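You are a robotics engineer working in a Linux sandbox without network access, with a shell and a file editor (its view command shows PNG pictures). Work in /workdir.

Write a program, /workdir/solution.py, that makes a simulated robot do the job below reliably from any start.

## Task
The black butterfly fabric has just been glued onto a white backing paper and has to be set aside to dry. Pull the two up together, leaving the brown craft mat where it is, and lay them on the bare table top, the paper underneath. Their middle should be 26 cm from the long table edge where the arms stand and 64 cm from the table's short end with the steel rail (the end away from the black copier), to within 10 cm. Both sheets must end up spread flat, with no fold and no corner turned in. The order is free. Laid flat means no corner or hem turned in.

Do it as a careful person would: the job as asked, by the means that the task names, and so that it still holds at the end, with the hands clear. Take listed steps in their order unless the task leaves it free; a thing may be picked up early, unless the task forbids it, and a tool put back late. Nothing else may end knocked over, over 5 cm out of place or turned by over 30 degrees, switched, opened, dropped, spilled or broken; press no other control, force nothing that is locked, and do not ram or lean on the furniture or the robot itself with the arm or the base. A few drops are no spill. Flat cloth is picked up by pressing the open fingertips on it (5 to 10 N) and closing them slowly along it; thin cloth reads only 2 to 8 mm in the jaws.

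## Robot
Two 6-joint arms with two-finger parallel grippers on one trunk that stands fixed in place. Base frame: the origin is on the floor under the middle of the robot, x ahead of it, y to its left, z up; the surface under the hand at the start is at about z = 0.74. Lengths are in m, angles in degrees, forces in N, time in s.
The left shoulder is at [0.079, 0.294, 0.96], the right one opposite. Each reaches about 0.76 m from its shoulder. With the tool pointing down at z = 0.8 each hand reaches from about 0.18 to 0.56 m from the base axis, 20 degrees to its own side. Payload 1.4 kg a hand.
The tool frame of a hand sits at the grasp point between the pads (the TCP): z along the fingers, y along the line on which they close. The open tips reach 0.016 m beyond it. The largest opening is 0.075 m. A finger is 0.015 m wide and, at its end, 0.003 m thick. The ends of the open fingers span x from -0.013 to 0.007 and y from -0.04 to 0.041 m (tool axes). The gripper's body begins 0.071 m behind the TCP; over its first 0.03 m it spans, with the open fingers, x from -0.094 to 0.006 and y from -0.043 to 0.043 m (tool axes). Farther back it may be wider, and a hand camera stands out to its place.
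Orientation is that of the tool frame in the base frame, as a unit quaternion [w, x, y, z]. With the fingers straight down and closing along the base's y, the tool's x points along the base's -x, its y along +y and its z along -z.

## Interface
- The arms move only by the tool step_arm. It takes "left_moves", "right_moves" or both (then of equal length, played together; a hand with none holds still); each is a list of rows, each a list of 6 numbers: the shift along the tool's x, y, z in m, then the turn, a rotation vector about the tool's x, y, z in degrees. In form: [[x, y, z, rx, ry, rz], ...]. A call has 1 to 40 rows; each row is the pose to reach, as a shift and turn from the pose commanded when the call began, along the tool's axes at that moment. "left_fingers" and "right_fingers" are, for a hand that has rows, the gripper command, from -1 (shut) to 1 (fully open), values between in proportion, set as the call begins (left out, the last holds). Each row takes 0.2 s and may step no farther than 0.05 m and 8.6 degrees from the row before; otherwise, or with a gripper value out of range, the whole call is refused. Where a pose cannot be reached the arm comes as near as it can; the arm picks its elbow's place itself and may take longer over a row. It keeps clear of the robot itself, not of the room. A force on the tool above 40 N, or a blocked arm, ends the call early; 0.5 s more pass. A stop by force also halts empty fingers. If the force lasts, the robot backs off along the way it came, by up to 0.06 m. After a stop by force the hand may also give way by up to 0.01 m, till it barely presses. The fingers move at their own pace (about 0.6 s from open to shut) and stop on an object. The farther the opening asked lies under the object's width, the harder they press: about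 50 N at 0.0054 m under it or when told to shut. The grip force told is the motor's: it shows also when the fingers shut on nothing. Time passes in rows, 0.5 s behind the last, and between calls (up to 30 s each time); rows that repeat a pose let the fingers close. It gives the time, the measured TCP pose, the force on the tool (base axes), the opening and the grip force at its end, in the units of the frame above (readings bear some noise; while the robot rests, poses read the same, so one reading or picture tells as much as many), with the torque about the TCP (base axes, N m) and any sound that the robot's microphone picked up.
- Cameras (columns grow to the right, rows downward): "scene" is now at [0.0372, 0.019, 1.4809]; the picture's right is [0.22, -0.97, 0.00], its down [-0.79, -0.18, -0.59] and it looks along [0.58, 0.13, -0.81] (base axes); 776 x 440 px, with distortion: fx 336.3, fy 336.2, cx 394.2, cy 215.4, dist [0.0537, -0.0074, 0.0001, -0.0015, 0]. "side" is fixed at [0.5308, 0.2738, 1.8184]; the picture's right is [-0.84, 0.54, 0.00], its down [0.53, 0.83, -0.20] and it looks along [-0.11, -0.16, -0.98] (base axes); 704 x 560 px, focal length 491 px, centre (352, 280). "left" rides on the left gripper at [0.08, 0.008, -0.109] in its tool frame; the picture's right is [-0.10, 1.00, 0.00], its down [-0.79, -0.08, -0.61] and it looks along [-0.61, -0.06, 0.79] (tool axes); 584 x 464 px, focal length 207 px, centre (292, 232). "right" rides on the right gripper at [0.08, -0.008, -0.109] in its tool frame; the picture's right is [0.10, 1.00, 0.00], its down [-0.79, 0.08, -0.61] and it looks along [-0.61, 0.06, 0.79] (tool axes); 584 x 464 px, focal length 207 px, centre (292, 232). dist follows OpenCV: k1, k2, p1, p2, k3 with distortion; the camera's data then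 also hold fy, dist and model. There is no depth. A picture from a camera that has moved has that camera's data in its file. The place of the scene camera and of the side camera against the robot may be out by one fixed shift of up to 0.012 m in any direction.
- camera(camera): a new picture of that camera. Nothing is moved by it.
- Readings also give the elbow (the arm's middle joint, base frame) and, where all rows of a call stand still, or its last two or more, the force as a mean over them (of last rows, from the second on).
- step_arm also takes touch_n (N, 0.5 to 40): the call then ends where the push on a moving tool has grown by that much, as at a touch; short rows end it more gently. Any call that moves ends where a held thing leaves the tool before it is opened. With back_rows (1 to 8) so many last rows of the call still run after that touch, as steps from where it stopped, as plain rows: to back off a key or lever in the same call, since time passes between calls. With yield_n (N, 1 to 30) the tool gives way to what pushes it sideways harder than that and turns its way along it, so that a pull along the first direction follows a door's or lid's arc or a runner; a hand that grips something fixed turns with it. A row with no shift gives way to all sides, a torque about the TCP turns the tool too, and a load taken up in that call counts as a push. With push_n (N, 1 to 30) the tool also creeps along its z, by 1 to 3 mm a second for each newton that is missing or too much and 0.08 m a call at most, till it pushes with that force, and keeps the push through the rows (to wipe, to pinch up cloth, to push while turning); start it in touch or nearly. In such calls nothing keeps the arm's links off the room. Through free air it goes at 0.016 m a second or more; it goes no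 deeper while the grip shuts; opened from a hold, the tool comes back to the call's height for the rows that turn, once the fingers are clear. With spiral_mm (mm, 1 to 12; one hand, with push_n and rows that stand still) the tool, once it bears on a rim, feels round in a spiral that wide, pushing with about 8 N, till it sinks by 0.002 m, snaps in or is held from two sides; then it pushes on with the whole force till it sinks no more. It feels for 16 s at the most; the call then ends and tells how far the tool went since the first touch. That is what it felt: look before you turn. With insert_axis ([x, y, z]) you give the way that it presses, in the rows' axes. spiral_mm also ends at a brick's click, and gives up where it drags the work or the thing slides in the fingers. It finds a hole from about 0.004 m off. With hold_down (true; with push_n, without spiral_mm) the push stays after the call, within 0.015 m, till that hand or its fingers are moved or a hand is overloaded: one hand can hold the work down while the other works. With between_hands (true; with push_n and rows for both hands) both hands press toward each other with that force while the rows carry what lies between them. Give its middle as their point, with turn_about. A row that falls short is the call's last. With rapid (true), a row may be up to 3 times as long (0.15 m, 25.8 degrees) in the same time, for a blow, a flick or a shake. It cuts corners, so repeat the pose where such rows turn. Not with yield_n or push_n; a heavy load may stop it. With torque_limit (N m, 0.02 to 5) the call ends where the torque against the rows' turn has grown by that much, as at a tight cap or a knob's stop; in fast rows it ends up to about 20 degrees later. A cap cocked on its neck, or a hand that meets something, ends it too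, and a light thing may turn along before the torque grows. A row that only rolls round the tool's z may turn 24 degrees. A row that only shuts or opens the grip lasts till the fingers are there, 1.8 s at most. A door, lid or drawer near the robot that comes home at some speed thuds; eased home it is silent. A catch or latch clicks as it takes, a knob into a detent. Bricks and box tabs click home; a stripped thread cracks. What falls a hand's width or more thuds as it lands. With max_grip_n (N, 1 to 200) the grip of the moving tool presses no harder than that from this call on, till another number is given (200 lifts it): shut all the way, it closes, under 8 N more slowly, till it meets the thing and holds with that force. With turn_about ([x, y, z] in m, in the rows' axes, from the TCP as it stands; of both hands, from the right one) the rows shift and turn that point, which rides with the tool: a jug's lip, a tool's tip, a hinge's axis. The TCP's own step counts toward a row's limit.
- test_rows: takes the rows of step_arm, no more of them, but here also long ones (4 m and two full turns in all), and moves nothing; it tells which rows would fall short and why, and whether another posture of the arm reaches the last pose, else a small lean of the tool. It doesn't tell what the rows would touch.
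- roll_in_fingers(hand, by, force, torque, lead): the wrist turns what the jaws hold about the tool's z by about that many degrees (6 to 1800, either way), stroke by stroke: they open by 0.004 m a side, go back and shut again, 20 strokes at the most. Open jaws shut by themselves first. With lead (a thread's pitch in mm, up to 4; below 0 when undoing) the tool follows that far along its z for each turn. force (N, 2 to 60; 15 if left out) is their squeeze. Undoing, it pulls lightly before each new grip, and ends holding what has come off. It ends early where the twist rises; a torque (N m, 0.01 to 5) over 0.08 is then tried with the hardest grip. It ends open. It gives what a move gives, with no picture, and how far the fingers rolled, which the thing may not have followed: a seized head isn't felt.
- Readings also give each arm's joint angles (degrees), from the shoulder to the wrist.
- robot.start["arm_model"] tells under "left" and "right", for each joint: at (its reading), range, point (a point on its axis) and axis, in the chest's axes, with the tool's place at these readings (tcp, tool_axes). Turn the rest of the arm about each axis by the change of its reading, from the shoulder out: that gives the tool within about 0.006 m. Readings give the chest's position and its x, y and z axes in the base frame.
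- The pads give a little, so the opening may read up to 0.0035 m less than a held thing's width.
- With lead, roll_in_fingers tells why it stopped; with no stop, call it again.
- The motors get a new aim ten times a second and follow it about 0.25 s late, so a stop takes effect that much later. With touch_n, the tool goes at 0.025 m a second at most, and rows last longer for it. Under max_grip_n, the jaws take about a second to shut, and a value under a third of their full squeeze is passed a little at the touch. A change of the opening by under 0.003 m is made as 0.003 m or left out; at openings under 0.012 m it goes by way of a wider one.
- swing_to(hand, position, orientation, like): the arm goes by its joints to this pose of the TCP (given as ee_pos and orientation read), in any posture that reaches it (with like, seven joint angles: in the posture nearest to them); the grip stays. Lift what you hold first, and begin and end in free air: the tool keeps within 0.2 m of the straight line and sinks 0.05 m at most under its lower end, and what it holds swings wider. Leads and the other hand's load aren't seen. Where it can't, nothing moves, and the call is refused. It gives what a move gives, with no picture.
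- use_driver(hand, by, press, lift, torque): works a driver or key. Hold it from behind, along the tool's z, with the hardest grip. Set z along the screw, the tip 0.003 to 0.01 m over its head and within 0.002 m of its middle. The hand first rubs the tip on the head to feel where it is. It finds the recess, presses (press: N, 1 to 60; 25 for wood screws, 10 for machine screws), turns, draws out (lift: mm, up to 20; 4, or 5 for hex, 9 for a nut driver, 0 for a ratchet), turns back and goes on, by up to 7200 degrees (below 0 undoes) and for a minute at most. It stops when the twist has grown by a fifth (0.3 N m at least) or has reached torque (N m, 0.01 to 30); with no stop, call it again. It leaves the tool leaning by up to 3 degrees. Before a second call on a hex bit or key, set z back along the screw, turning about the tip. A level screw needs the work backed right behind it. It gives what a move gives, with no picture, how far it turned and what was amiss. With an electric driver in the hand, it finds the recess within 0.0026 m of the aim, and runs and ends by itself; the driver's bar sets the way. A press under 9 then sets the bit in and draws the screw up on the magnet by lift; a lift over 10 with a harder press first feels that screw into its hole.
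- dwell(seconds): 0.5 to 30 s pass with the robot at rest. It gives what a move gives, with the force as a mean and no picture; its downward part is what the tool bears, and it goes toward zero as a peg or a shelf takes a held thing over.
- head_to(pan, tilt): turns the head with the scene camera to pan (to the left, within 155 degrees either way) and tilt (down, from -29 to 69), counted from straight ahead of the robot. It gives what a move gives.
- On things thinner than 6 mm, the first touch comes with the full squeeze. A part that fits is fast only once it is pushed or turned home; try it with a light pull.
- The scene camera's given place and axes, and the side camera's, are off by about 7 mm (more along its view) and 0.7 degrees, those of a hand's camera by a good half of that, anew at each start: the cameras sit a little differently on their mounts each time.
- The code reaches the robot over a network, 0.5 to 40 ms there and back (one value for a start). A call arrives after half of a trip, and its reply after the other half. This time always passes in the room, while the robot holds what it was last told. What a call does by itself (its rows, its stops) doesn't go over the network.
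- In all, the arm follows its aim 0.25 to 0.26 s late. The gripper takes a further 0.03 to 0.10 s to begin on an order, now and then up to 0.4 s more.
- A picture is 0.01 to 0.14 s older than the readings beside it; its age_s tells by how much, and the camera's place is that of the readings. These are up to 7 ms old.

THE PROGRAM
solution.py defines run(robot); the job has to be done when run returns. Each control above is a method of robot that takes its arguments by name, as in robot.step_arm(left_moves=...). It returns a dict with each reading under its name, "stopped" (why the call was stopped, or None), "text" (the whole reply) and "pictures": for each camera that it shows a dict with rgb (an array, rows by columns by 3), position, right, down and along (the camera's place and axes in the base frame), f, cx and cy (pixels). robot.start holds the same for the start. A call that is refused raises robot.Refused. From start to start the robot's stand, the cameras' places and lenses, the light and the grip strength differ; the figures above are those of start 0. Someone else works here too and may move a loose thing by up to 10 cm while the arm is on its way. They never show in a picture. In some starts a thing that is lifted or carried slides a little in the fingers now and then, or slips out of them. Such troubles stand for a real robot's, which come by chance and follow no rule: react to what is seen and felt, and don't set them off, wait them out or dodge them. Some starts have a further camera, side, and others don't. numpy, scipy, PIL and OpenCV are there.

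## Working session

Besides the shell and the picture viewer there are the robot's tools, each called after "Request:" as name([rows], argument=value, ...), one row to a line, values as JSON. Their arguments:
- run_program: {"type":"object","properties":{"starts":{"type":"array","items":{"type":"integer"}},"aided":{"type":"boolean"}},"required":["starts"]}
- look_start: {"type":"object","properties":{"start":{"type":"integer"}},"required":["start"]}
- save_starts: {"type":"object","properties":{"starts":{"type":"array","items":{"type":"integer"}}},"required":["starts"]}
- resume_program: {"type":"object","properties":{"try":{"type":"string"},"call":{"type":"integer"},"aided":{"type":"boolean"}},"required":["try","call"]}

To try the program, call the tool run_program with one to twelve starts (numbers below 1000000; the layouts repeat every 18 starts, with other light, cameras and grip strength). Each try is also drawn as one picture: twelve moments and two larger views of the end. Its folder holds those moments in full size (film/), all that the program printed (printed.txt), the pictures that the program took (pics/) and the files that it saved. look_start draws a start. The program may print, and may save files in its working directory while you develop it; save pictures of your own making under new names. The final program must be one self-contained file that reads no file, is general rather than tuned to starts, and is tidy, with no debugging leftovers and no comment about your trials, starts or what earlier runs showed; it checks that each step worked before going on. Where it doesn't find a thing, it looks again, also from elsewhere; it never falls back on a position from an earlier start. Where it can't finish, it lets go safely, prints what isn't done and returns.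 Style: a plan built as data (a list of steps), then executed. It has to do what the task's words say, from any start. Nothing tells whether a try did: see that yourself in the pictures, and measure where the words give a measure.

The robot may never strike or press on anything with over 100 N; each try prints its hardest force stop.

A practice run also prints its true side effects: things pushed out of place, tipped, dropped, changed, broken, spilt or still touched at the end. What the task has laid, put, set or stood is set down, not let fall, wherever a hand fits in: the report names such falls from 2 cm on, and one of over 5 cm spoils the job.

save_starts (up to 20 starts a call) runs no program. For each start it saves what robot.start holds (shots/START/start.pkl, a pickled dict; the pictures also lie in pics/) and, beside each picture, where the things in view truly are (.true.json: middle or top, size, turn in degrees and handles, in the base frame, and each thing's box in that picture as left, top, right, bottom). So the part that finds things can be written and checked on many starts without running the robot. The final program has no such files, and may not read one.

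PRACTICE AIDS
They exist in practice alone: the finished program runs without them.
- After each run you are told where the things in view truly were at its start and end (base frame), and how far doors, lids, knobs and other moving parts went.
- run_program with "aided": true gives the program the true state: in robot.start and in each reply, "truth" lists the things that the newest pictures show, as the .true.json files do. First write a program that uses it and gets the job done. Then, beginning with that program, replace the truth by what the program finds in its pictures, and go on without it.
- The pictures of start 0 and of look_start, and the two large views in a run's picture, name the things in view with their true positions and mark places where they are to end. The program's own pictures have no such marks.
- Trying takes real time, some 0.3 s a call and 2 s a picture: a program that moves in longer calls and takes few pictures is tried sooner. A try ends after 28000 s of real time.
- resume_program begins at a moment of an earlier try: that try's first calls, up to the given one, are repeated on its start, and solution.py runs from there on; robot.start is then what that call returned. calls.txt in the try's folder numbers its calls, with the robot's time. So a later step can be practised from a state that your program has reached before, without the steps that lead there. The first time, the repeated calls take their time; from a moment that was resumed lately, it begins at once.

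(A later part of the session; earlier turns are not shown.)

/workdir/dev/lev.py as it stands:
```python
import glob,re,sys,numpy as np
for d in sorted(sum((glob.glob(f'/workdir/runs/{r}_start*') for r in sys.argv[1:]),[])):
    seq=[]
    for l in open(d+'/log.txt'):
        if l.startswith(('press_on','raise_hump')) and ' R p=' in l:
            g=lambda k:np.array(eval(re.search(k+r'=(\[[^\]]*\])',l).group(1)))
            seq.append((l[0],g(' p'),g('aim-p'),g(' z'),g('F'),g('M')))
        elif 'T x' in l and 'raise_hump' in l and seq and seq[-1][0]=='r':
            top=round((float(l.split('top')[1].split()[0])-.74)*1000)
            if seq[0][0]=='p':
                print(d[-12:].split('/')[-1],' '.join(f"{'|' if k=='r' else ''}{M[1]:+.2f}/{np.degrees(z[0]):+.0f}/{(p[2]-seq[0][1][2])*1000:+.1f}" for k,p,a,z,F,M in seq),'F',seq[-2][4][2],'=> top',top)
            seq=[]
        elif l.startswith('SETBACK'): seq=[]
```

Request:
run_program(starts=[201,204,300,301,302,303,304,305], aided=true)

```text
start 201: the program ran to its end; ended at 64 s after 52 calls; force stops 0; side effects: none; picture: runs/022_start201/film.png
truly, at the start (base frame, m): backing paper middle [0.41, -0.216, 0.74], its own corners [[0.567, -0.042, 0.74], [0.253, -0.042, 0.74], [0.253, -0.39, 0.74], [0.567, -0.39, 0.74]], 100% lying open; craft table gluing end top [0.51, 0.26, 0.74], turned 180.0 degrees; butterfly fabric middle [0.41, -0.213, 0.741], its own corners [[0.567, -0.042, 0.741], [0.253, -0.042, 0.741], [0.253, -0.384, 0.741], [0.567, -0.384, 0.741]], 100% lying open; craft mat middle [0.438, -0.205, 0.74], its own corners [[0.623, 0.048, 0.74], [0.245, 0.042, 0.74], [0.253, -0.458, 0.74], [0.631, -0.452, 0.74]], 100% lying open
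truly, at the end (base frame, m): backing paper middle [0.513, 0.273, 0.74], its own corners [[0.667, 0.449, 0.74], [0.354, 0.445, 0.74], [0.358, 0.097, 0.74], [0.672, 0.102, 0.74]], 100% lying open; craft table gluing end top [0.51, 0.26, 0.74], turned 180.0 degrees; butterfly fabric middle [0.513, 0.276, 0.741], its own corners [[0.667, 0.449, 0.741], [0.354, 0.445, 0.741], [0.358, 0.103, 0.741], [0.672, 0.107, 0.741]], 100% lying open; long acrylic block middle [0.31, -0.649, 0.746], turned -166.0 degrees; plastic spoon middle [0.412, -0.591, 0.746], turned 23.0 degrees; lace daisy middle [0.382, -0.65, 0.75], turned to 0.0 degrees (shut -100.0, open 100.0); lace daisy middle [0.395, -0.634, 0.75], turned to 0.0 degrees (shut -100.0, open 100.0); lace daisy middle [0.372, -0.668, 0.75], turned to 0.0 degrees (shut -100.0, open 100.0); lace daisy middle [0.366, -0.688, 0.75], turned to -0.0 degrees (shut -100.0, open 100.0); lace daisy middle [0.363, -0.708, 0.75], turned to -0.0 degrees (shut -100.0, open 100.0); square acrylic block middle [0.448, -0.586, 0.744], turned -153.0 degrees; lace daisy middle [0.362, -0.729, 0.75], turned to -0.0 degrees (shut -100.0, open 100.0); dabbing sponge middle [0.316, -0.771, 0.749]; lace daisy middle [0.363, -0.75, 0.75], turned to -0.0 degrees (shut -100.0, open 100.0); lace daisy middle [0.371, -0.768, 0.75], turned to -0.0 degrees (shut -100.0, open 100.0); craft stick middle [0.454, -0.684, 0.741], turned 118.0 degrees
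truly, parts that move: lace daisy turns from -100 (shut) to 100 (open) degrees: -0 at the start, -0 to -0 on the way, -0 at the end; lace daisy turns from -100 (shut) to 100 (open) degrees: -0 at the start, -0 to -0 on the way, -0 at the end; lace daisy turns from -100 (shut) to 100 (open) degrees: -0 at the start, -0 to -0 on the way, -0 at the end; lace daisy turns from -100 (shut) to 100 (open) degrees: -0 at the start, -0 to -0 on the way, -0 at the end; lace daisy turns from -100 (shut) to 100 (open) degrees: 0 at the start, 0 to 0 on the way, 0 at the end; lace daisy turns from -100 (shut) to 100 (open) degrees: 0 at the start, 0 to 0 on the way, 0 at the end; lace daisy turns from -100 (shut) to 100 (open) degrees: 0 at the start, 0 to 0 on the way, 0 at the end; lace daisy turns from -100 (shut) to 100 (open) degrees: 0 at the start, 0 to 0 on the way, 0 at the end
Done, 2 cm from the spot.

start 204: the program ran to its end; ended at 74 s after 62 calls; force stops 0; side effects: none; picture: runs/022_start204/film.png
truly, at the start (base frame, m): backing paper middle [0.41, -0.216, 0.74], its own corners [[0.567, -0.042, 0.74], [0.253, -0.042, 0.74], [0.253, -0.39, 0.74], [0.567, -0.39, 0.74]], 100% lying open; craft table gluing end top [0.51, 0.26, 0.74], turned 180.0 degrees; butterfly fabric middle [0.41, -0.213, 0.741], its own corners [[0.567, -0.042, 0.741], [0.253, -0.042, 0.741], [0.253, -0.384, 0.741], [0.567, -0.384, 0.741]], 100% lying open; craft mat middle [0.438, -0.205, 0.74], its own corners [[0.623, 0.048, 0.74], [0.245, 0.042, 0.74], [0.253, -0.458, 0.74], [0.631, -0.452, 0.74]], 100% lying open
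truly, at the end (base frame, m): backing paper middle [0.525, 0.263, 0.74], its own corners [[0.671, 0.446, 0.74], [0.358, 0.427, 0.74], [0.378, 0.08, 0.74], [0.692, 0.099, 0.74]], 100% lying open; craft table gluing end top [0.51, 0.26, 0.74], turned 180.0 degrees; butterfly fabric middle [0.525, 0.266, 0.741], its own corners [[0.671, 0.446, 0.741], [0.358, 0.427, 0.741], [0.378, 0.086, 0.741], [0.691, 0.104, 0.741]], 100% lying open; long acrylic block middle [0.31, -0.649, 0.746], turned -166.0 degrees; plastic spoon middle [0.412, -0.591, 0.746], turned 23.0 degrees; lace daisy middle [0.382, -0.65, 0.75], turned to 0.0 degrees (shut -100.0, open 100.0); lace daisy middle [0.395, -0.634, 0.75], turned to 0.0 degrees (shut -100.0, open 100.0); lace daisy middle [0.372, -0.668, 0.75], turned to 0.0 degrees (shut -100.0, open 100.0); lace daisy middle [0.366, -0.688, 0.75], turned to -0.0 degrees (shut -100.0, open 100.0); lace daisy middle [0.363, -0.708, 0.75], turned to -0.0 degrees (shut -100.0, open 100.0); square acrylic block middle [0.448, -0.586, 0.744], turned -153.0 degrees; lace daisy middle [0.362, -0.729, 0.75], turned to -0.0 degrees (shut -100.0, open 100.0); dabbing sponge middle [0.316, -0.771, 0.749]; lace daisy middle [0.363, -0.75, 0.75], turned to -0.0 degrees (shut -100.0, open 100.0); craft stick middle [0.454, -0.684, 0.741], turned 118.0 degrees; stop button middle [0.308, -0.892, 0.907], slid to -0.0 (shut 0.0, open 0.002)
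truly, parts that move: lace daisy turns from -100 (shut) to 100 (open) degrees: 0 at the start, 0 to 0 on the way, 0 at the end; lace daisy turns from -100 (shut) to 100 (open) degrees: -0 at the start, -0 to -0 on the way, -0 at the end; lace daisy turns from -100 (shut) to 100 (open) degrees: 0 at the start, 0 to 0 on the way, 0 at the end; lace daisy turns from -100 (shut) to 100 (open) degrees: 0 at the start, 0 to 0 on the way, 0 at the end; lace daisy turns from -100 (shut) to 100 (open) degrees: -0 at the start, -0 to -0 on the way, -0 at the end; lace daisy turns from -100 (shut) to 100 (open) degrees: -0 at the start, -0 to -0 on the way, -0 at the end; lace daisy turns from -100 (shut) to 100 (open) degrees: -0 at the start, -0 to -0 on the way, -0 at the end; minus button slides from 0 (shut) to 2 (open) mm: -0 at the start, -0 to -0 on the way, -0 at the end
Done, 2 cm from the spot.

start 300: the program ran to its end; ended at 63 s after 53 calls; force stops 0; side effects: none; picture: runs/022_start300/film.png
truly, at the start (base frame, m): backing paper middle [0.41, -0.216, 0.74], its own corners [[0.567, -0.042, 0.74], [0.253, -0.042, 0.74], [0.253, -0.39, 0.74], [0.567, -0.39, 0.74]], 100% lying open; craft table gluing end top [0.51, 0.26, 0.74], turned 180.0 degrees; butterfly fabric middle [0.41, -0.213, 0.741], its own corners [[0.567, -0.042, 0.741], [0.253, -0.042, 0.741], [0.253, -0.384, 0.741], [0.567, -0.384, 0.741]], 100% lying open; craft mat middle [0.438, -0.205, 0.74], its own corners [[0.623, 0.048, 0.74], [0.245, 0.042, 0.74], [0.253, -0.458, 0.74], [0.631, -0.452, 0.74]], 100% lying open
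truly, at the end (base frame, m): backing paper middle [0.512, 0.26, 0.74], its own corners [[0.669, 0.433, 0.74], [0.356, 0.435, 0.74], [0.354, 0.087, 0.74], [0.668, 0.086, 0.74]], 100% lying open; craft table gluing end top [0.51, 0.26, 0.74], turned 180.0 degrees; butterfly fabric middle [0.512, 0.263, 0.741], its own corners [[0.669, 0.433, 0.741], [0.356, 0.435, 0.741], [0.354, 0.093, 0.741], [0.668, 0.091, 0.741]], 100% lying open; long acrylic block middle [0.31, -0.649, 0.746], turned -166.0 degrees; plastic spoon middle [0.412, -0.591, 0.746], turned 23.0 degrees; lace daisy middle [0.382, -0.65, 0.75], turned to 0.0 degrees (shut -100.0, open 100.0); lace daisy middle [0.395, -0.634, 0.75], turned to 0.0 degrees (shut -100.0, open 100.0); lace daisy middle [0.372, -0.668, 0.75], turned to 0.0 degrees (shut -100.0, open 100.0); lace daisy middle [0.366, -0.688, 0.75], turned to -0.0 degrees (shut -100.0, open 100.0); lace daisy middle [0.363, -0.708, 0.75], turned to -0.0 degrees (shut -100.0, open 100.0); square acrylic block middle [0.448, -0.586, 0.744], turned -153.0 degrees; lace daisy middle [0.362, -0.729, 0.75], turned to -0.0 degrees (shut -100.0, open 100.0); dabbing sponge middle [0.316, -0.771, 0.749]; lace daisy middle [0.363, -0.75, 0.75], turned to -0.0 degrees (shut -100.0, open 100.0); craft stick middle [0.454, -0.684, 0.741], turned 118.0 degrees; reset button middle [0.378, -0.862, 0.89], slid to -0.0 (shut 0.0, open 0.002)
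truly, parts that move: lace daisy turns from -100 (shut) to 100 (open) degrees: 0 at the start, 0 to 0 on the way, 0 at the end; lace daisy turns from -100 (shut) to 100 (open) degrees: 0 at the start, 0 to 0 on the way, 0 at the end; lace daisy turns from -100 (shut) to 100 (open) degrees: 0 at the start, 0 to 0 on the way, 0 at the end; lace daisy turns from -100 (shut) to 100 (open) degrees: -0 at the start, -0 to -0 on the way, -0 at the end; lace daisy turns from -100 (shut) to 100 (open) degrees: 0 at the start, 0 to 0 on the way, 0 at the end; lace daisy turns from -100 (shut) to 100 (open) degrees: -0 at the start, -0 to -0 on the way, -0 at the end; lace daisy turns from -100 (shut) to 100 (open) degrees: -0 at the start, -0 to -0 on the way, -0 at the end; lace daisy turns from -100 (shut) to 100 (open) degrees: -0 at the start, -0 to -0 on the way, -0 at the end
Done, 1 cm from the spot.

start 301: the program ran to its end; ended at 65 s after 53 calls; force stops 0; side effects: none; picture: runs/022_start301/film.png
truly, at the start (base frame, m): backing paper middle [0.46, -0.266, 0.74], its own corners [[0.617, -0.092, 0.74], [0.303, -0.092, 0.74], [0.303, -0.44, 0.74], [0.617, -0.44, 0.74]], 100% lying open; craft table gluing end top [0.56, 0.21, 0.74], turned 180.0 degrees; butterfly fabric middle [0.46, -0.263, 0.741], its own corners [[0.617, -0.092, 0.741], [0.303, -0.092, 0.741], [0.303, -0.434, 0.741], [0.617, -0.434, 0.741]], 100% lying open; craft mat middle [0.488, -0.255, 0.74], its own corners [[0.673, -0.002, 0.74], [0.295, -0.008, 0.74], [0.303, -0.508, 0.74], [0.681, -0.502, 0.74]], 100% lying open
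truly, at the end (base frame, m): backing paper middle [0.534, 0.211, 0.74], its own corners [[0.677, 0.396, 0.74], [0.365, 0.372, 0.74], [0.391, 0.025, 0.74], [0.704, 0.05, 0.74]], 100% lying open; craft table gluing end top [0.56, 0.21, 0.74], turned 180.0 degrees; butterfly fabric middle [0.534, 0.214, 0.741], its own corners [[0.677, 0.396, 0.741], [0.365, 0.372, 0.741], [0.391, 0.031, 0.741], [0.704, 0.055, 0.741]], 100% lying open; long acrylic block middle [0.36, -0.699, 0.746], turned -166.0 degrees; plastic spoon middle [0.462, -0.641, 0.746], turned 23.0 degrees; lace daisy middle [0.432, -0.7, 0.75], turned to 0.0 degrees (shut -100.0, open 100.0); lace daisy middle [0.445, -0.684, 0.75], turned to 0.0 degrees (shut -100.0, open 100.0); lace daisy middle [0.422, -0.718, 0.75], turned to 0.0 degrees (shut -100.0, open 100.0); lace daisy middle [0.416, -0.738, 0.75], turned to -0.0 degrees (shut -100.0, open 100.0); square acrylic block middle [0.498, -0.636, 0.744], turned -153.0 degrees; lace daisy middle [0.413, -0.758, 0.75], turned to -0.0 degrees (shut -100.0, open 100.0); lace daisy middle [0.412, -0.779, 0.75], turned to -0.0 degrees (shut -100.0, open 100.0); dabbing sponge middle [0.366, -0.821, 0.749]; lace daisy middle [0.413, -0.8, 0.75], turned to -0.0 degrees (shut -100.0, open 100.0)
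truly, parts that move: lace daisy turns from -100 (shut) to 100 (open) degrees: 0 at the start, 0 to 0 on the way, 0 at the end; lace daisy turns from -100 (shut) to 100 (open) degrees: 0 at the start, 0 to 0 on the way, 0 at the end; lace daisy turns from -100 (shut) to 100 (open) degrees: 0 at the start, 0 to 0 on the way, 0 at the end; lace daisy turns from -100 (shut) to 100 (open) degrees: -0 at the start, -0 to -0 on the way, -0 at the end; lace daisy turns from -100 (shut) to 100 (open) degrees: -0 at the start, -0 to -0 on the way, -0 at the end; lace daisy turns from -100 (shut) to 100 (open) degrees: -0 at the start, -0 to -0 on the way, -0 at the end; lace daisy turns from -100 (shut) to 100 (open) degrees: -0 at the start, -0 to -0 on the way, -0 at the end; lace daisy turns from -100 (shut) to 100 (open) degrees: 0 at the start, 0 to 0 on the way, 0 at the end
Done, 3 cm from the spot.

start 302: the program ran to its end; ended at 159 s after 130 calls; force stops 1, the hardest at 40 N; side effects: none; picture: runs/022_start302/film.png
truly, at the start (base frame, m): backing paper middle [0.46, -0.216, 0.74], its own corners [[0.617, -0.042, 0.74], [0.303, -0.042, 0.74], [0.303, -0.39, 0.74], [0.617, -0.39, 0.74]], 100% lying open; craft table gluing end top [0.56, 0.26, 0.74], turned 180.0 degrees; butterfly fabric middle [0.46, -0.213, 0.741], its own corners [[0.617, -0.042, 0.741], [0.303, -0.042, 0.741], [0.303, -0.384, 0.741], [0.617, -0.384, 0.741]], 100% lying open; craft mat middle [0.488, -0.205, 0.74], its own corners [[0.673, 0.048, 0.74], [0.295, 0.042, 0.74], [0.303, -0.458, 0.74], [0.681, -0.452, 0.74]], 100% lying open
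truly, at the end (base frame, m): backing paper middle [0.56, 0.264, 0.74], its own corners [[0.748, 0.404, 0.74], [0.44, 0.465, 0.74], [0.372, 0.124, 0.74], [0.68, 0.063, 0.74]], 100% lying open; craft table gluing end top [0.56, 0.26, 0.74], turned 180.0 degrees; butterfly fabric middle [0.561, 0.266, 0.741], its own corners [[0.748, 0.404, 0.741], [0.44, 0.465, 0.741], [0.373, 0.129, 0.741], [0.681, 0.068, 0.741]], 100% lying open; long acrylic block middle [0.36, -0.649, 0.746], turned -166.0 degrees; plastic spoon middle [0.462, -0.591, 0.746], turned 23.0 degrees; lace daisy middle [0.432, -0.65, 0.75], turned to 0.0 degrees (shut -100.0, open 100.0); lace daisy middle [0.422, -0.668, 0.75], turned to 0.0 degrees (shut -100.0, open 100.0); lace daisy middle [0.445, -0.634, 0.75], turned to 0.0 degrees (shut -100.0, open 100.0); lace daisy middle [0.416, -0.688, 0.75], turned to -0.0 degrees (shut -100.0, open 100.0); lace daisy middle [0.413, -0.708, 0.75], turned to -0.0 degrees (shut -100.0, open 100.0); lace daisy middle [0.412, -0.729, 0.75], turned to -0.0 degrees (shut -100.0, open 100.0); square acrylic block middle [0.498, -0.586, 0.744], turned -153.0 degrees; dabbing sponge middle [0.366, -0.771, 0.749]; lace daisy middle [0.413, -0.75, 0.75], turned to -0.0 degrees (shut -100.0, open 100.0); craft stick middle [0.504, -0.684, 0.741], turned 118.0 degrees; reset button middle [0.428, -0.862, 0.89], slid to -0.0 (shut 0.0, open 0.002)
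truly, parts that move: lace daisy turns from -100 (shut) to 100 (open) degrees: 0 at the start, 0 to 0 on the way, 0 at the end; lace daisy turns from -100 (shut) to 100 (open) degrees: 0 at the start, 0 to 0 on the way, 0 at the end; lace daisy turns from -100 (shut) to 100 (open) degrees: 0 at the start, 0 to 0 on the way, 0 at the end; lace daisy turns from -100 (shut) to 100 (open) degrees: -0 at the start, -0 to -0 on the way, -0 at the end; lace daisy turns from -100 (shut) to 100 (open) degrees: -0 at the start, -0 to -0 on the way, -0 at the end; lace daisy turns from -100 (shut) to 100 (open) degrees: -0 at the start, -0 to -0 on the way, -0 at the end; lace daisy turns from -100 (shut) to 100 (open) degrees: -0 at the start, -0 to -0 on the way, -0 at the end; lace daisy turns from -100 (shut) to 100 (open) degrees: -0 at the start, -0 to -0 on the way, -0 at the end
Could not arch the edge: the edge did not arch.
Could not arch the edge: the edge did not arch.
Could not arch the edge: the edge did not arch.
Could not press the right fingertips on the fabric: a move was stopped (stopped in row 3 (right hand): the force on the tool passed its limit at 40 N (the readings are from after the stop); the commanded pose is now the measured one).
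Not done: the sheets were only slid, not pulled up.

start 303: the program ran to its end; ended at 73 s after 59 calls; force stops 0; side effects: none; picture: runs/022_start303/film.png
truly, at the start (base frame, m): backing paper middle [0.41, -0.216, 0.74], its own corners [[0.567, -0.042, 0.74], [0.253, -0.042, 0.74], [0.253, -0.39, 0.74], [0.567, -0.39, 0.74]], 100% lying open; craft table gluing end top [0.51, 0.26, 0.74], turned 180.0 degrees; butterfly fabric middle [0.41, -0.213, 0.741], its own corners [[0.567, -0.042, 0.741], [0.253, -0.042, 0.741], [0.253, -0.384, 0.741], [0.567, -0.384, 0.741]], 100% lying open; craft mat middle [0.438, -0.205, 0.74], its own corners [[0.623, 0.048, 0.74], [0.245, 0.042, 0.74], [0.253, -0.458, 0.74], [0.631, -0.452, 0.74]], 100% lying open
truly, at the end (base frame, m): backing paper middle [0.516, 0.278, 0.741], its own corners [[0.671, 0.452, 0.742], [0.359, 0.451, 0.746], [0.359, 0.103, 0.74], [0.673, 0.104, 0.74]], 100% lying open; craft table gluing end top [0.51, 0.26, 0.74], turned 180.0 degrees; butterfly fabric middle [0.516, 0.28, 0.741], its own corners [[0.671, 0.452, 0.742], [0.359, 0.451, 0.746], [0.359, 0.109, 0.741], [0.673, 0.11, 0.741]], 100% lying open; long acrylic block middle [0.31, -0.649, 0.746], turned -166.0 degrees; plastic spoon middle [0.412, -0.591, 0.746], turned 23.0 degrees; lace daisy middle [0.382, -0.65, 0.75], turned to 0.0 degrees (shut -100.0, open 100.0); lace daisy middle [0.395, -0.634, 0.75], turned to 0.0 degrees (shut -100.0, open 100.0); lace daisy middle [0.372, -0.668, 0.75], turned to 0.0 degrees (shut -100.0, open 100.0); lace daisy middle [0.366, -0.688, 0.75], turned to -0.0 degrees (shut -100.0, open 100.0); lace daisy middle [0.363, -0.708, 0.75], turned to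 -0.0 degrees (shut -100.0, open 100.0); square acrylic block middle [0.448, -0.586, 0.744], turned -153.0 degrees; lace daisy middle [0.362, -0.729, 0.75], turned to -0.0 degrees (shut -100.0, open 100.0); dabbing sponge middle [0.316, -0.771, 0.749]; lace daisy middle [0.363, -0.75, 0.75], turned to -0.0 degrees (shut -100.0, open 100.0); craft stick middle [0.454, -0.684, 0.741], turned 118.0 degrees; stop button middle [0.308, -0.892, 0.907], slid to -0.0 (shut 0.0, open 0.002)
truly, parts that move: reset button slides from 0 (shut) to 2 (open) mm: -0 at the start, -0 to -0 on the way, -0 at the end; copy button slides from 0 (shut) to 2 (open) mm: -0 at the start, -0 to -0 on the way, -0 at the end; feed button slides from 0 (shut) to 2 (open) mm: -0 at the start, -0 to -0 on the way, -0 at the end; minus button slides from 0 (shut) to 2 (open) mm: -0 at the start, -0 to -0 on the way, -0 at the end; lace daisy turns from -100 (shut) to 100 (open) degrees: 0 at the start, 0 to 0 on the way, 0 at the end; lace daisy turns from -100 (shut) to 100 (open) degrees: 0 at the start, 0 to 0 on the way, 0 at the end; lace daisy turns from -100 (shut) to 100 (open) degrees: 0 at the start, 0 to 0 on the way, 0 at the end; lace daisy turns from -100 (shut) to 100 (open) degrees: 0 at the start, 0 to 0 on the way, 0 at the end
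Done, 1 cm from the spot.

start 304: the program ran to its end; ended at 63 s after 51 calls; force stops 0; side effects: none; picture: runs/022_start304/film.png
truly, at the start (base frame, m): backing paper middle [0.46, -0.266, 0.74], its own corners [[0.617, -0.092, 0.74], [0.303, -0.092, 0.74], [0.303, -0.44, 0.74], [0.617, -0.44, 0.74]], 100% lying open; craft table gluing end top [0.56, 0.21, 0.74], turned 180.0 degrees; butterfly fabric middle [0.46, -0.263, 0.741], its own corners [[0.617, -0.092, 0.741], [0.303, -0.092, 0.741], [0.303, -0.434, 0.741], [0.617, -0.434, 0.741]], 100% lying open; craft mat middle [0.488, -0.255, 0.74], its own corners [[0.673, -0.002, 0.74], [0.295, -0.008, 0.74], [0.303, -0.508, 0.74], [0.681, -0.502, 0.74]], 100% lying open
truly, at the end (base frame, m): backing paper middle [0.526, 0.213, 0.74], its own corners [[0.68, 0.389, 0.74], [0.366, 0.383, 0.74], [0.372, 0.036, 0.74], [0.686, 0.042, 0.74]], 100% lying open; craft table gluing end top [0.56, 0.21, 0.74], turned 180.0 degrees; butterfly fabric middle [0.526, 0.215, 0.741], its own corners [[0.68, 0.389, 0.741], [0.366, 0.383, 0.741], [0.372, 0.041, 0.741], [0.686, 0.047, 0.741]], 100% lying open; long acrylic block middle [0.36, -0.699, 0.746], turned -166.0 degrees; plastic spoon middle [0.462, -0.641, 0.746], turned 23.0 degrees; lace daisy middle [0.432, -0.7, 0.75], turned to 0.0 degrees (shut -100.0, open 100.0); lace daisy middle [0.445, -0.684, 0.75], turned to 0.0 degrees (shut -100.0, open 100.0); lace daisy middle [0.422, -0.718, 0.75], turned to 0.0 degrees (shut -100.0, open 100.0); lace daisy middle [0.416, -0.738, 0.75], turned to -0.0 degrees (shut -100.0, open 100.0); square acrylic block middle [0.498, -0.636, 0.744], turned -153.0 degrees; lace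 daisy middle [0.413, -0.758, 0.75], turned to -0.0 degrees (shut -100.0, open 100.0); lace daisy middle [0.412, -0.779, 0.75], turned to -0.0 degrees (shut -100.0, open 100.0); dabbing sponge middle [0.366, -0.821, 0.749]; lace daisy middle [0.413, -0.8, 0.75], turned to -0.0 degrees (shut -100.0, open 100.0)
truly, parts that move: lace daisy turns from -100 (shut) to 100 (open) degrees: 0 at the start, 0 to 0 on the way, 0 at the end; lace daisy turns from -100 (shut) to 100 (open) degrees: 0 at the start, 0 to 0 on the way, 0 at the end; lace daisy turns from -100 (shut) to 100 (open) degrees: 0 at the start, 0 to 0 on the way, 0 at the end; lace daisy turns from -100 (shut) to 100 (open) degrees: -0 at the start, -0 to -0 on the way, -0 at the end; lace daisy turns from -100 (shut) to 100 (open) degrees: -0 at the start, -0 to -0 on the way, -0 at the end; lace daisy turns from -100 (shut) to 100 (open) degrees: -0 at the start, -0 to -0 on the way, -0 at the end; lace daisy turns from -100 (shut) to 100 (open) degrees: 0 at the start, 0 to 0 on the way, 0 at the end; lace daisy turns from -100 (shut) to 100 (open) degrees: 0 at the start, 0 to 0 on the way, 0 at the end
Done, 3 cm from the spot.

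start 305: the program ran to its end; ended at 63 s after 53 calls; force stops 0; side effects: none; picture: runs/022_start305/film.png
truly, at the start (base frame, m): backing paper middle [0.46, -0.216, 0.74], its own corners [[0.617, -0.042, 0.74], [0.303, -0.042, 0.74], [0.303, -0.39, 0.74], [0.617, -0.39, 0.74]], 100% lying open; craft table gluing end top [0.56, 0.26, 0.74], turned -180.0 degrees; butterfly fabric middle [0.46, -0.213, 0.741], its own corners [[0.617, -0.042, 0.741], [0.303, -0.042, 0.741], [0.303, -0.384, 0.741], [0.617, -0.384, 0.741]], 100% lying open; craft mat middle [0.488, -0.205, 0.74], its own corners [[0.673, 0.048, 0.74], [0.295, 0.042, 0.74], [0.303, -0.458, 0.74], [0.681, -0.452, 0.74]], 100% lying open
truly, at the end (base frame, m): backing paper middle [0.514, 0.255, 0.741], its own corners [[0.66, 0.437, 0.744], [0.348, 0.419, 0.741], [0.368, 0.072, 0.74], [0.681, 0.09, 0.74]], 100% lying open; craft table gluing end top [0.56, 0.26, 0.74], turned -180.0 degrees; butterfly fabric middle [0.514, 0.257, 0.741], its own corners [[0.66, 0.437, 0.745], [0.348, 0.419, 0.741], [0.367, 0.078, 0.741], [0.681, 0.096, 0.741]], 100% lying open; long acrylic block middle [0.36, -0.649, 0.746], turned -166.0 degrees; plastic spoon middle [0.462, -0.59, 0.746], turned 23.0 degrees; lace daisy middle [0.432, -0.65, 0.75], turned to 0.0 degrees (shut -100.0, open 100.0); lace daisy middle [0.422, -0.668, 0.75], turned to 0.0 degrees (shut -100.0, open 100.0); lace daisy middle [0.446, -0.634, 0.75], turned to 0.0 degrees (shut -100.0, open 100.0); lace daisy middle [0.416, -0.688, 0.75], turned to -0.0 degrees (shut -100.0, open 100.0); lace daisy middle [0.413, -0.708, 0.75], turned to -0.0 degrees (shut -100.0, open 100.0); lace daisy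 middle [0.412, -0.729, 0.75], turned to -0.0 degrees (shut -100.0, open 100.0); square acrylic block middle [0.498, -0.586, 0.744], turned -153.0 degrees; dabbing sponge middle [0.366, -0.771, 0.749]; lace daisy middle [0.413, -0.749, 0.75], turned to -0.0 degrees (shut -100.0, open 100.0); stop button middle [0.358, -0.892, 0.907], slid to -0.0 (shut 0.0, open 0.002); craft stick middle [0.504, -0.684, 0.741], turned 118.0 degrees
truly, parts that move: reset button slides from 0 (shut) to 2 (open) mm: -0 at the start, -0 to -0 on the way, -0 at the end; lace daisy turns from -100 (shut) to 100 (open) degrees: 0 at the start, 0 to 0 on the way, 0 at the end; lace daisy turns from -100 (shut) to 100 (open) degrees: 0 at the start, 0 to 0 on the way, 0 at the end; lace daisy turns from -100 (shut) to 100 (open) degrees: 0 at the start, 0 to 0 on the way, 0 at the end; lace daisy turns from -100 (shut) to 100 (open) degrees: -0 at the start, -0 to -0 on the way, -0 at the end; lace daisy turns from -100 (shut) to 100 (open) degrees: -0 at the start, -0 to -0 on the way, -0 at the end; lace daisy turns from -100 (shut) to 100 (open) degrees: -0 at the start, -0 to -0 on the way, -0 at the end; lace daisy turns from -100 (shut) to 100 (open) degrees: -0 at the start, -0 to -0 on the way, -0 at the end
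Done, 5 cm from the spot.
```

```bash
cd /workdir; python dev/lev.py 022; ls runs/022_start302 runs/022_start302/pics; cat dev/dbg2.py
```

```text
022_start201 +0.67/+2/+0.0 +0.39/+1/-0.7 -0.02/+1/-0.7 |+0.35/+1/-0.6 F 13.2 => top 11
022_start204 +0.27/+3/+0.0 +0.32/+3/-0.2 +0.21/+3/-0.8 +0.19/+2/-1.3 +0.20/+1/-1.5 +0.15/-1/-2.3 +0.14/-2/-2.7 -0.43/-4/-2.7 -0.17/-3/-2.7 +0.22/-3/-2.7 +0.10/-3/-2.7 -0.11/-3/-2.7 -0.08/-3/-2.7 |-0.04/-3/-2.6 F 10.9 => top 12
022_start300 +0.49/+3/+0.0 +0.37/+2/-0.9 -0.11/+2/-0.9 -0.07/+2/-0.9 |+0.15/+2/-0.8 F 11.7 => top 13
022_start301 +0.31/+4/+0.0 +0.52/+4/-0.5 +0.00/+3/-0.8 |+0.05/+3/-0.5 F 13.2 => top 13
022_start302 +0.56/+2/+0.0 +0.45/+1/-0.8 +0.36/-1/-1.8 +0.33/-2/-2.8 -0.14/-3/-3.3 -0.17/-3/-3.3 +0.31/-3/-3.1 -0.14/-3/-3.4 -0.06/-3/-3.3 |+0.12/-3/-3.0 F 13.0 => top 13
022_start302 +0.49/+3/+0.0 +0.34/+2/-0.9 +0.28/+0/-1.6 +0.25/-2/-2.6 -0.08/-2/-2.8 -0.05/-2/-2.8 |+0.03/-2/-2.7 F 12.8 => top 19
022_start302 +0.40/+5/+0.0 +0.31/+3/-0.9 +0.25/+2/-1.8 +0.31/+0/-2.0 +0.26/-0/+1.0 +0.04/-1/+1.4 |+0.05/-1/+1.2 F 10.3 => top 19
022_start303 +0.40/+1/+0.0 +0.43/+1/-0.5 +0.45/+1/-0.7 +0.37/+1/-1.1 +0.36/-1/-2.0 +0.25/-3/-3.3 -0.22/-4/-3.4 -0.20/-4/-3.3 +0.39/-3/-3.2 +0.01/-4/-3.4 |+0.11/-4/-3.4 F 11.7 => top 14
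022_start304 +0.62/+0/+0.0 +0.29/-1/-0.4 -0.02/-1/-0.2 |+0.18/-1/-0.2 F 12.6 => top 14
022_start305 +0.36/+1/+0.0 +0.57/+1/-0.5 +0.08/+1/-0.6 +0.01/+1/-0.6 |+0.17/+1/-0.7 F 13.3 => top 11
runs/022_start302:
calls.txt
film
film.png
log.txt
pics
printed.txt
solution.py
x00_survey_scene.json
x00_survey_scene.png
x01_survey_scene.json
x01_survey_scene.png
x02_bring_edge_out_scene.json
x02_bring_edge_out_scene.png
x03_bring_edge_out_scene.json
x03_bring_edge_out_scene.png
x04_go_to_edge_scene.json
x04_go_to_edge_scene.png
x05_go_to_edge_left.json
x05_go_to_edge_left.png
x06_raise_hump_left.json
x06_raise_hump_left.png
x07_raise_hump_left.json
x07_raise_hump_left.png
x08_raise_hump_left.json
x08_raise_hump_left.png
x09_survey_scene.json
x09_survey_scene.png
x10_survey_scene.json
x10_survey_scene.png
x11_go_to_edge_scene.json
x11_go_to_edge_scene.png
x12_go_to_edge_left.json
x12_go_to_edge_left.png
x13_raise_hump_left.json
x13_raise_hump_left.png
x14_raise_hump_left.json
x14_raise_hump_left.png
x15_raise_hump_left.json
x15_raise_hump_left.png
x16_survey_scene.json
x16_survey_scene.png
x17_survey_scene.json
x17_survey_scene.png
x18_go_to_edge_scene.json
x18_go_to_edge_scene.png
x19_go_to_edge_left.json
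x19_go_to_edge_left.png
x20_raise_hump_left.json
x20_raise_hump_left.png
x21_raise_hump_left.json
x21_raise_hump_left.png
x22_raise_hump_left.json
x22_raise_hump_left.png
x23_survey_scene.json
x23_survey_scene.png
x24_survey_scene.json
x24_survey_scene.png
x25_go_to_edge_scene.json
x25_go_to_edge_scene.png
x26_go_to_edge_left.json
x26_go_to_edge_left.png
x27_survey_scene.json
x27_survey_scene.png
x28_survey_scene.json
x28_survey_scene.png
x29_put_right_scene.json
x29_put_right_scene.png
x30_put_right_scene.json
x30_put_right_scene.png
x31_put_right_scene.json
x31_put_right_scene.png

runs/022_start302/pics:
000_left.json
000_left.png
000_right.json
000_right.png
000_scene.json
000_scene.png
000_side.json
000_side.png
003_scene.json
003_scene.png
005_scene.json
005_scene.png
009_scene.json
009_scene.png
016_scene.json
016_scene.png
020_scene.json
020_scene.png
021_left.json
021_left.png
036_left.json
036_left.png
039_left.json
039_left.png
041_left.json
041_left.png
050_scene.json
050_scene.png
052_scene.json
052_scene.png
057_scene.json
057_scene.png
058_left.json
058_left.png
070_left.json
070_left.png
072_left.json
072_left.png
074_left.json
074_left.png
083_scene.json
083_scene.png
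085_scene.json
085_scene.png
090_scene.json
090_scene.png
091_left.json
091_left.png
103_left.json
103_left.png
105_left.json
105_left.png
107_left.json
107_left.png
116_scene.json
116_scene.png
118_scene.json
118_scene.png
123_scene.json
123_scene.png
124_left.json
124_left.png
136_scene.json
136_scene.png
138_scene.json
138_scene.png
141_scene.json
141_scene.png
143_scene.json
143_scene.png
151_scene.json
151_scene.png


# ======== development wrapper (not part of the final program)
import json,sys
from PIL import Image
STARTS={0: [0.3462, 0.1913, 0.308, -0.1279], 1: [0.3102, 0.1216, 0.2963, -0.1532], 2: [0.3117, 0.1158, 0.3587, -0.1635], 3: [0.3076, 0.1282, 0.3219, -0.0856], 4: [0.2518, 0.1014, 0.2883, -0.1674], 5: [0.3406, 0.1983, 0.3048, -0.1282], 6: [0.3368, 0.2046, 0.2664, -0.0712], 7: [0.3201, 0.0916, 0.3478, -0.1849], 8: [0.3539, 0.1766, 0.3601, -0.1622], 9: [0.3606, 0.1568, 0.2626, -0.0698], 10: [0.2533, 0.0993, 0.3516, -0.1774], 11: [0.2933, 0.1588, 0.2604, -0.0792], 12: [0.3566, 0.1711, 0.3597, -0.1598], 13: [0.2542, 0.096, 0.3344, -0.2075], 14: [0.3113, 0.1171, 0.3017, -0.1413], 15: [0.308, 0.1261, 0.3196, -0.0926], 16: [0.3629, 0.1574, 0.3452, -0.1933], 17: [0.3087, 0.1294, 0.3207, -0.0929]}
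def which(robot):
    p=np.array(list(robot.start['left_ee_pos'][:2])+list(robot.start['right_ee_pos'][:2]))
    k=min(STARTS,key=lambda k:np.linalg.norm(np.array(STARTS[k])-p))
    return k if np.linalg.norm(np.array(STARTS[k])-p)<0.0005 else -1
LOG=open('log.txt','w'); TAG=['']; COUNT=[0]; JOB=[None]
def say(*a): print(*a,file=LOG,flush=True)
def truth(tag,rep):
    for th in rep.get('truth') or []:
        if th['name']=='backing paper': say('  T',tag,th['centre'],str(th['own_corners']).replace(', ',','),'top',th['top_z'],'open',th['lies_open'])
_play=Body.play
def play(self,paths,**o):
    try: _play(self,paths,**o)
    finally:
        t=f"{TAG[0]} t={self.now['time_s']}"
        for h in paths:
            p,R=self.pose(h)
            t+=f" {h[0].upper()} p={p.round(4).tolist()} aim-p={(self.aim[h][0]-p).round(3).tolist()} z={R[:,2].round(2).tolist()} F={self.now[h+'_ft_force']} M={self.now[h+'_ft_torque']} w={self.width(h)}"+(f" toe={self.toe().round(4).tolist()}" if h=='left' else '')
        say(t.replace(', ',','),self.now['stopped'] or '')
Body.play=play
def picture(self,camera,tag=None):
    rep=self.robot.camera(camera=camera); shot=rep['pictures'][camera]; name=f'x{COUNT[0]:02d}_{tag or TAG[0]}_{camera}'; COUNT[0]+=1
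    Image.fromarray(shot['rgb']).save(name+'.png')
    j=JOB[0]; extra={k:getattr(j,k,None) for k in ('level','lens_error','crest','edge_way')}
    if j.sheets is not None: extra.update(edge=j.sheets.left_edge,away=j.sheets.away)
    json.dump({k:(v.tolist() if hasattr(v,'tolist') else v) for k,v in {**shot,**extra,**{k:v for k,v in self.now.items() if k.startswith(('left_','right_'))},'truth':rep.get('truth')}.items() if k!='rgb'},open(name+'.json','w'))
    truth(name,rep)
    return {**shot,'position':np.array(shot['position'],float)}
Body.picture=picture
AFTER={}
def wrap(name):
    f=getattr(Job,name)
    def g(self,*a,**k):
        JOB[0]=self; TAG[0]=name
        try: return f(self,*a,**k)
        except Setback as why: say('SETBACK',name,why); raise
        finally:
            for cam in AFTER.get(name,()):
                try: self.body.picture(cam,'after-'+name)
                except self.robot.Refused: pass
    g.__name__=name; setattr(Job,name,g)
def tell(name,what):
    f=getattr(Job,name)
    def g(self,*a,**k):
        r=f(self,*a,**k); say('  >',name,what(self,r)); return r
    g.__name__=name; setattr(Job,name,g)
def fmt(p): return f'{p.middle[:2].round(3)} {heading(p.away):.1f} {p.depth:.3f}x{p.width:.3f}'
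tell('survey',lambda j,r:f'sheets {fmt(j.sheets)} mat {fmt(j.mat)} spot {j.spot.round(3)} goal {fmt(j.goal)}')
tell('find_sheets',lambda j,r:f'{fmt(j.sheets)} moved {r:.3f}')
_fh=find_hump
def find_hump(shot,m,w):
    r=_fh(shot,m,w); j=JOB[0]; say('  > see_hump crest',r[0].round(4),'h',round(r[1],4),'toe',j.body.toe().round(4),'right',j.body.pose('right')[0].round(4),'shift',j.lens_error.round(4)); return r
_fe=find_edge
def find_edge(shot,m,w):
    r=_fe(shot,m,w); say('  > edge',round(r[0],2),r[1].round(4),round(heading(r[2]),1)); return r
tell('toe_to',lambda j,r:f'offset {(np.array(j.toe_offset())*1000).round(1)} z {(j.body.toe()[2]-j.level)*1000:.1f}')
tell('report',lambda j,r:f'corner {j.pattern.corner_match(j.shot,j.sheets):.2f}')
_run=run
def run(robot):
    setup(which(robot),robot)
    for st in PLAN:
        n=st.action.__name__; wrap(n); st.action=getattr(Job,n)
    wrap('back_off')
    _run(robot)
```

```bash
cd /workdir; grep -E "^(press_on|raise_hump|SETBACK|even_out)" runs/022_start302/log.txt | cut -c1-260 | head -90
```

```text
press_on_fabric t=30.7 R p=[0.4742,0.1033,0.7676] aim-p=[-0.014,-0.024,-0.057] z=[0.03,0.59,-0.81] F=[3.8,1.3,15.7] M=[-0.32,0.56,0.1] w=0.0751 
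press_on_fabric t=31.9 R p=[0.4744,0.1029,0.7668] aim-p=[-0.014,-0.023,-0.056] z=[0.01,0.59,-0.81] F=[-1.5,-3.5,14.5] M=[-0.24,0.45,0.04] w=0.0751 
press_on_fabric t=33.0 R p=[0.4748,0.1031,0.7658] aim-p=[-0.015,-0.024,-0.055] z=[-0.01,0.59,-0.81] F=[-4.2,-4.9,13.1] M=[-0.14,0.36,0.11] w=0.0751 
press_on_fabric t=34.1 R p=[0.4758,0.1027,0.7648] aim-p=[-0.016,-0.023,-0.054] z=[-0.04,0.59,-0.81] F=[-5.5,-3.9,12.0] M=[-0.11,0.33,0.03] w=0.0751 
press_on_fabric t=35.3 R p=[0.4781,0.1041,0.7643] aim-p=[-0.018,-0.025,-0.053] z=[-0.06,0.59,-0.8] F=[-4.9,-4.5,13.5] M=[-0.09,-0.14,-0.1] w=0.0751 
press_on_fabric t=36.4 R p=[0.4781,0.1041,0.7643] aim-p=[-0.018,-0.025,-0.053] z=[-0.06,0.59,-0.8] F=[-5.6,-5.0,13.3] M=[-0.07,-0.17,-0.13] w=0.0751 
press_on_fabric t=37.6 R p=[0.4778,0.1042,0.7645] aim-p=[-0.018,-0.025,-0.053] z=[-0.06,0.6,-0.8] F=[4.3,2.0,12.5] M=[-0.19,0.31,0.01] w=0.0751 
press_on_fabric t=38.7 R p=[0.478,0.1041,0.7642] aim-p=[-0.018,-0.025,-0.053] z=[-0.06,0.6,-0.8] F=[-7.2,-4.6,12.5] M=[-0.03,-0.14,-0.07] w=0.0751 
press_on_fabric t=39.9 R p=[0.478,0.1043,0.7643] aim-p=[-0.018,-0.025,-0.053] z=[-0.06,0.6,-0.8] F=[-1.6,-2.3,13.0] M=[-0.06,-0.06,-0.07] w=0.0751 
raise_hump t=41.6 R p=[0.4788,0.1053,0.7646] aim-p=[-0.019,-0.026,-0.054] z=[-0.06,0.6,-0.8] F=[0.8,-0.3,12.3] M=[-0.15,0.12,0.01] w=0.0653 
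raise_hump t=43.2 R p=[0.4787,0.1054,0.7646] aim-p=[-0.019,-0.026,-0.054] z=[-0.06,0.6,-0.8] F=[-1.2,-2.0,12.5] M=[-0.12,0.11,-0.01] w=0.0616 
SETBACK raise_hump the edge did not arch
press_on_fabric t=67.2 R p=[0.4801,0.1146,0.7679] aim-p=[-0.015,-0.027,-0.057] z=[0.05,0.6,-0.8] F=[3.9,1.7,15.0] M=[-0.24,0.49,0.08] w=0.0751 
press_on_fabric t=68.3 R p=[0.481,0.1136,0.767] aim-p=[-0.016,-0.026,-0.056] z=[0.03,0.6,-0.8] F=[-4.9,-3.9,11.9] M=[-0.15,0.34,0.05] w=0.0751 
press_on_fabric t=69.5 R p=[0.4814,0.1137,0.7663] aim-p=[-0.016,-0.026,-0.055] z=[0.0,0.6,-0.8] F=[-8.5,-7.5,13.1] M=[-0.11,0.28,0.05] w=0.0751 
press_on_fabric t=70.6 R p=[0.4821,0.1142,0.7653] aim-p=[-0.017,-0.027,-0.054] z=[-0.03,0.6,-0.8] F=[-5.8,-4.9,13.0] M=[-0.1,0.25,0.05] w=0.0751 
press_on_fabric t=71.8 R p=[0.4834,0.1145,0.7651] aim-p=[-0.018,-0.027,-0.054] z=[-0.04,0.6,-0.8] F=[-5.5,-5.1,11.5] M=[-0.02,-0.08,-0.1] w=0.0751 
press_on_fabric t=72.9 R p=[0.4834,0.1146,0.7651] aim-p=[-0.018,-0.027,-0.054] z=[-0.04,0.6,-0.8] F=[-5.8,-5.4,12.8] M=[0.01,-0.05,-0.06] w=0.0751 
raise_hump t=74.6 R p=[0.4839,0.115,0.7652] aim-p=[-0.019,-0.028,-0.054] z=[-0.04,0.6,-0.8] F=[-5.5,-3.9,11.3] M=[-0.12,0.03,-0.07] w=0.0652 
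raise_hump t=76.2 R p=[0.4844,0.1157,0.765] aim-p=[-0.019,-0.028,-0.054] z=[-0.04,0.61,-0.79] F=[4.0,2.3,11.5] M=[-0.16,0.12,-0.05] w=0.0614 
SETBACK raise_hump the edge did not arch
press_on_fabric t=99.6 R p=[0.4859,0.1265,0.7687] aim-p=[-0.016,-0.029,-0.058] z=[0.08,0.6,-0.8] F=[-0.8,-0.8,12.7] M=[-0.13,0.4,0.1] w=0.0751 
press_on_fabric t=100.7 R p=[0.4863,0.1262,0.7678] aim-p=[-0.017,-0.028,-0.057] z=[0.06,0.6,-0.8] F=[-5.6,-4.9,12.5] M=[-0.08,0.31,0.03] w=0.0751 
press_on_fabric t=101.9 R p=[0.4872,0.1265,0.7669] aim-p=[-0.018,-0.029,-0.056] z=[0.04,0.6,-0.8] F=[-4.8,-4.1,10.6] M=[-0.09,0.25,0.03] w=0.0751 
press_on_fabric t=103.0 R p=[0.489,0.1274,0.7667] aim-p=[-0.019,-0.029,-0.056] z=[0.0,0.61,-0.8] F=[0.5,0.5,9.8] M=[-0.07,0.31,0.02] w=0.0751 
press_on_fabric t=104.2 R p=[0.4922,0.1305,0.7697] aim-p=[-0.023,-0.033,-0.059] z=[-0.0,0.62,-0.79] F=[-2.2,-0.8,10.4] M=[-0.1,0.26,0.0] w=0.0749 
press_on_fabric t=105.3 R p=[0.4935,0.1303,0.7701] aim-p=[-0.024,-0.032,-0.059] z=[-0.01,0.63,-0.78] F=[0.5,1.2,10.3] M=[-0.14,0.04,-0.14] w=0.0749 
raise_hump t=106.9 R p=[0.4935,0.1302,0.7699] aim-p=[-0.024,-0.032,-0.059] z=[-0.01,0.63,-0.78] F=[-0.6,0.1,11.9] M=[-0.08,0.05,-0.12] w=0.0662 
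raise_hump t=108.5 R p=[0.4933,0.1301,0.7696] aim-p=[-0.024,-0.032,-0.059] z=[-0.01,0.63,-0.78] F=[-0.2,-0.7,10.2] M=[-0.05,0.0,-0.04] w=0.0614 
SETBACK raise_hump the edge did not arch
press_on_fabric t=130.0 R p=[0.486,0.105,0.78] aim-p=[0.0,0.0,0.0] z=[0.09,0.46,-0.88] F=[-8.4,-6.5,0.1] M=[0.02,-0.06,0.0] w=0.0751 stopped in row 3 (right hand): the force on the tool passed its limit at 40 N (the readings are from after the stop); the comma
SETBACK press_on_fabric a move was stopped (stopped in row 3 (right hand): the force on the tool passed its limit at 40 N (the readings are from after the stop); the commanded pose is now the measured one)
```

```bash
cd /workdir; grep -E "> (see_hump|edge)|T x0[5-8]|T x1[2-5]|T x2[0-2]" runs/022_start302/log.txt | cut -c1-260; python - <<'E'
import cv2,numpy as np
d='/workdir/runs/022_start302/'
ims=[cv2.imread(d+f) for f in ('x06_raise_hump_left.png','x07_raise_hump_left.png','x08_raise_hump_left.png','x14_raise_hump_left.png')]
ims=[cv2.resize(i[100:360,120:464],None,fx=2.2,fy=2.2,interpolation=cv2.INTER_CUBIC) for i in ims]
cv2.imwrite('/workdir/dev/v.png',np.vstack([np.hstack(ims[:2]),np.hstack(ims[2:])]))
E
```

```text
  T x05_go_to_edge_left [0.465, -0.041, 0.74] [[0.622,0.132,0.74],[0.308,0.132,0.74],[0.308,-0.215,0.74],[0.622,-0.215,0.74]] top 0.74 open 1.0
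  T x06_raise_hump_left [0.469, -0.032, 0.74] [[0.629,0.139,0.74],[0.315,0.144,0.74],[0.309,-0.204,0.74],[0.623,-0.208,0.74]] top 0.74 open 1.0
  > edge 0.91 [0.4772 0.1367 0.744 ] -3.6
  T x07_raise_hump_left [0.468, -0.03, 0.742] [[0.628,0.139,0.74],[0.32,0.149,0.74],[0.305,-0.198,0.74],[0.619,-0.208,0.74]] top 0.753 open 1.0
  > see_hump crest [0.4708 0.14   0.744 ] h 0.0047 toe [0.4724 0.1952 0.7437] right [0.4788 0.1053 0.7646] shift [ 0.     -0.0014 -0.0005]
  T x08_raise_hump_left [0.467, -0.029, 0.743] [[0.626,0.14,0.74],[0.323,0.152,0.74],[0.302,-0.195,0.74],[0.616,-0.208,0.74]] top 0.758 open 1.0
  > see_hump crest [0.4713 0.1399 0.744 ] h 0.0038 toe [0.4724 0.1952 0.7437] right [0.4787 0.1054 0.7646] shift [ 0.     -0.0014 -0.0005]
  T x12_go_to_edge_left [0.466, -0.034, 0.74] [[0.628,0.135,0.74],[0.315,0.146,0.74],[0.303,-0.202,0.74],[0.617,-0.213,0.74]] top 0.744 open 1.0
  T x13_raise_hump_left [0.468, -0.026, 0.74] [[0.634,0.139,0.74],[0.321,0.157,0.74],[0.301,-0.191,0.74],[0.615,-0.208,0.74]] top 0.743 open 1.0
  > edge 0.63 [0.483  0.1424 0.7439] -6.5
  T x14_raise_hump_left [0.465, -0.022, 0.743] [[0.631,0.14,0.74],[0.329,0.164,0.74],[0.294,-0.182,0.74],[0.608,-0.207,0.74]] top 0.759 open 1.0
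  > see_hump crest [0.4734 0.1482 0.7439] h 0.0042 toe [0.4808 0.2032 0.7435] right [0.4839 0.115  0.7652] shift [ 0.     -0.0014 -0.0005]
  T x15_raise_hump_left [0.464, -0.02, 0.743] [[0.629,0.141,0.74],[0.332,0.167,0.74],[0.292,-0.178,0.74],[0.605,-0.206,0.74]] top 0.763 open 1.0
  > see_hump crest [0.4764 0.1489 0.7439] h 0.0038 toe [0.4808 0.2032 0.7435] right [0.4844 0.1157 0.765 ] shift [ 0.     -0.0014 -0.0005]
  T x20_raise_hump_left [0.468, -0.009, 0.741] [[0.642,0.148,0.74],[0.33,0.18,0.74],[0.294,-0.166,0.74],[0.606,-0.198,0.74]] top 0.744 open 1.0
  > edge 0.63 [0.4949 0.1591 0.7437] -9.1
  T x21_raise_hump_left [0.466, -0.006, 0.743] [[0.638,0.148,0.74],[0.337,0.186,0.74],[0.288,-0.159,0.74],[0.6,-0.197,0.74]] top 0.759 open 1.0
  > see_hump crest [0.4816 0.1649 0.7437] h 0.0041 toe [0.4899 0.2129 0.7432] right [0.4935 0.1302 0.7699] shift [ 0.     -0.0009  0.0005]
  T x22_raise_hump_left [0.465, -0.005, 0.744] [[0.635,0.15,0.74],[0.34,0.188,0.74],[0.287,-0.156,0.74],[0.598,-0.196,0.74]] top 0.763 open 1.0
  > see_hump crest [0.5029 0.1618 0.7437] h 0.0056 toe [0.4899 0.2129 0.7432] right [0.4933 0.1301 0.7696] shift [ 0.     -0.0009  0.0005]
```

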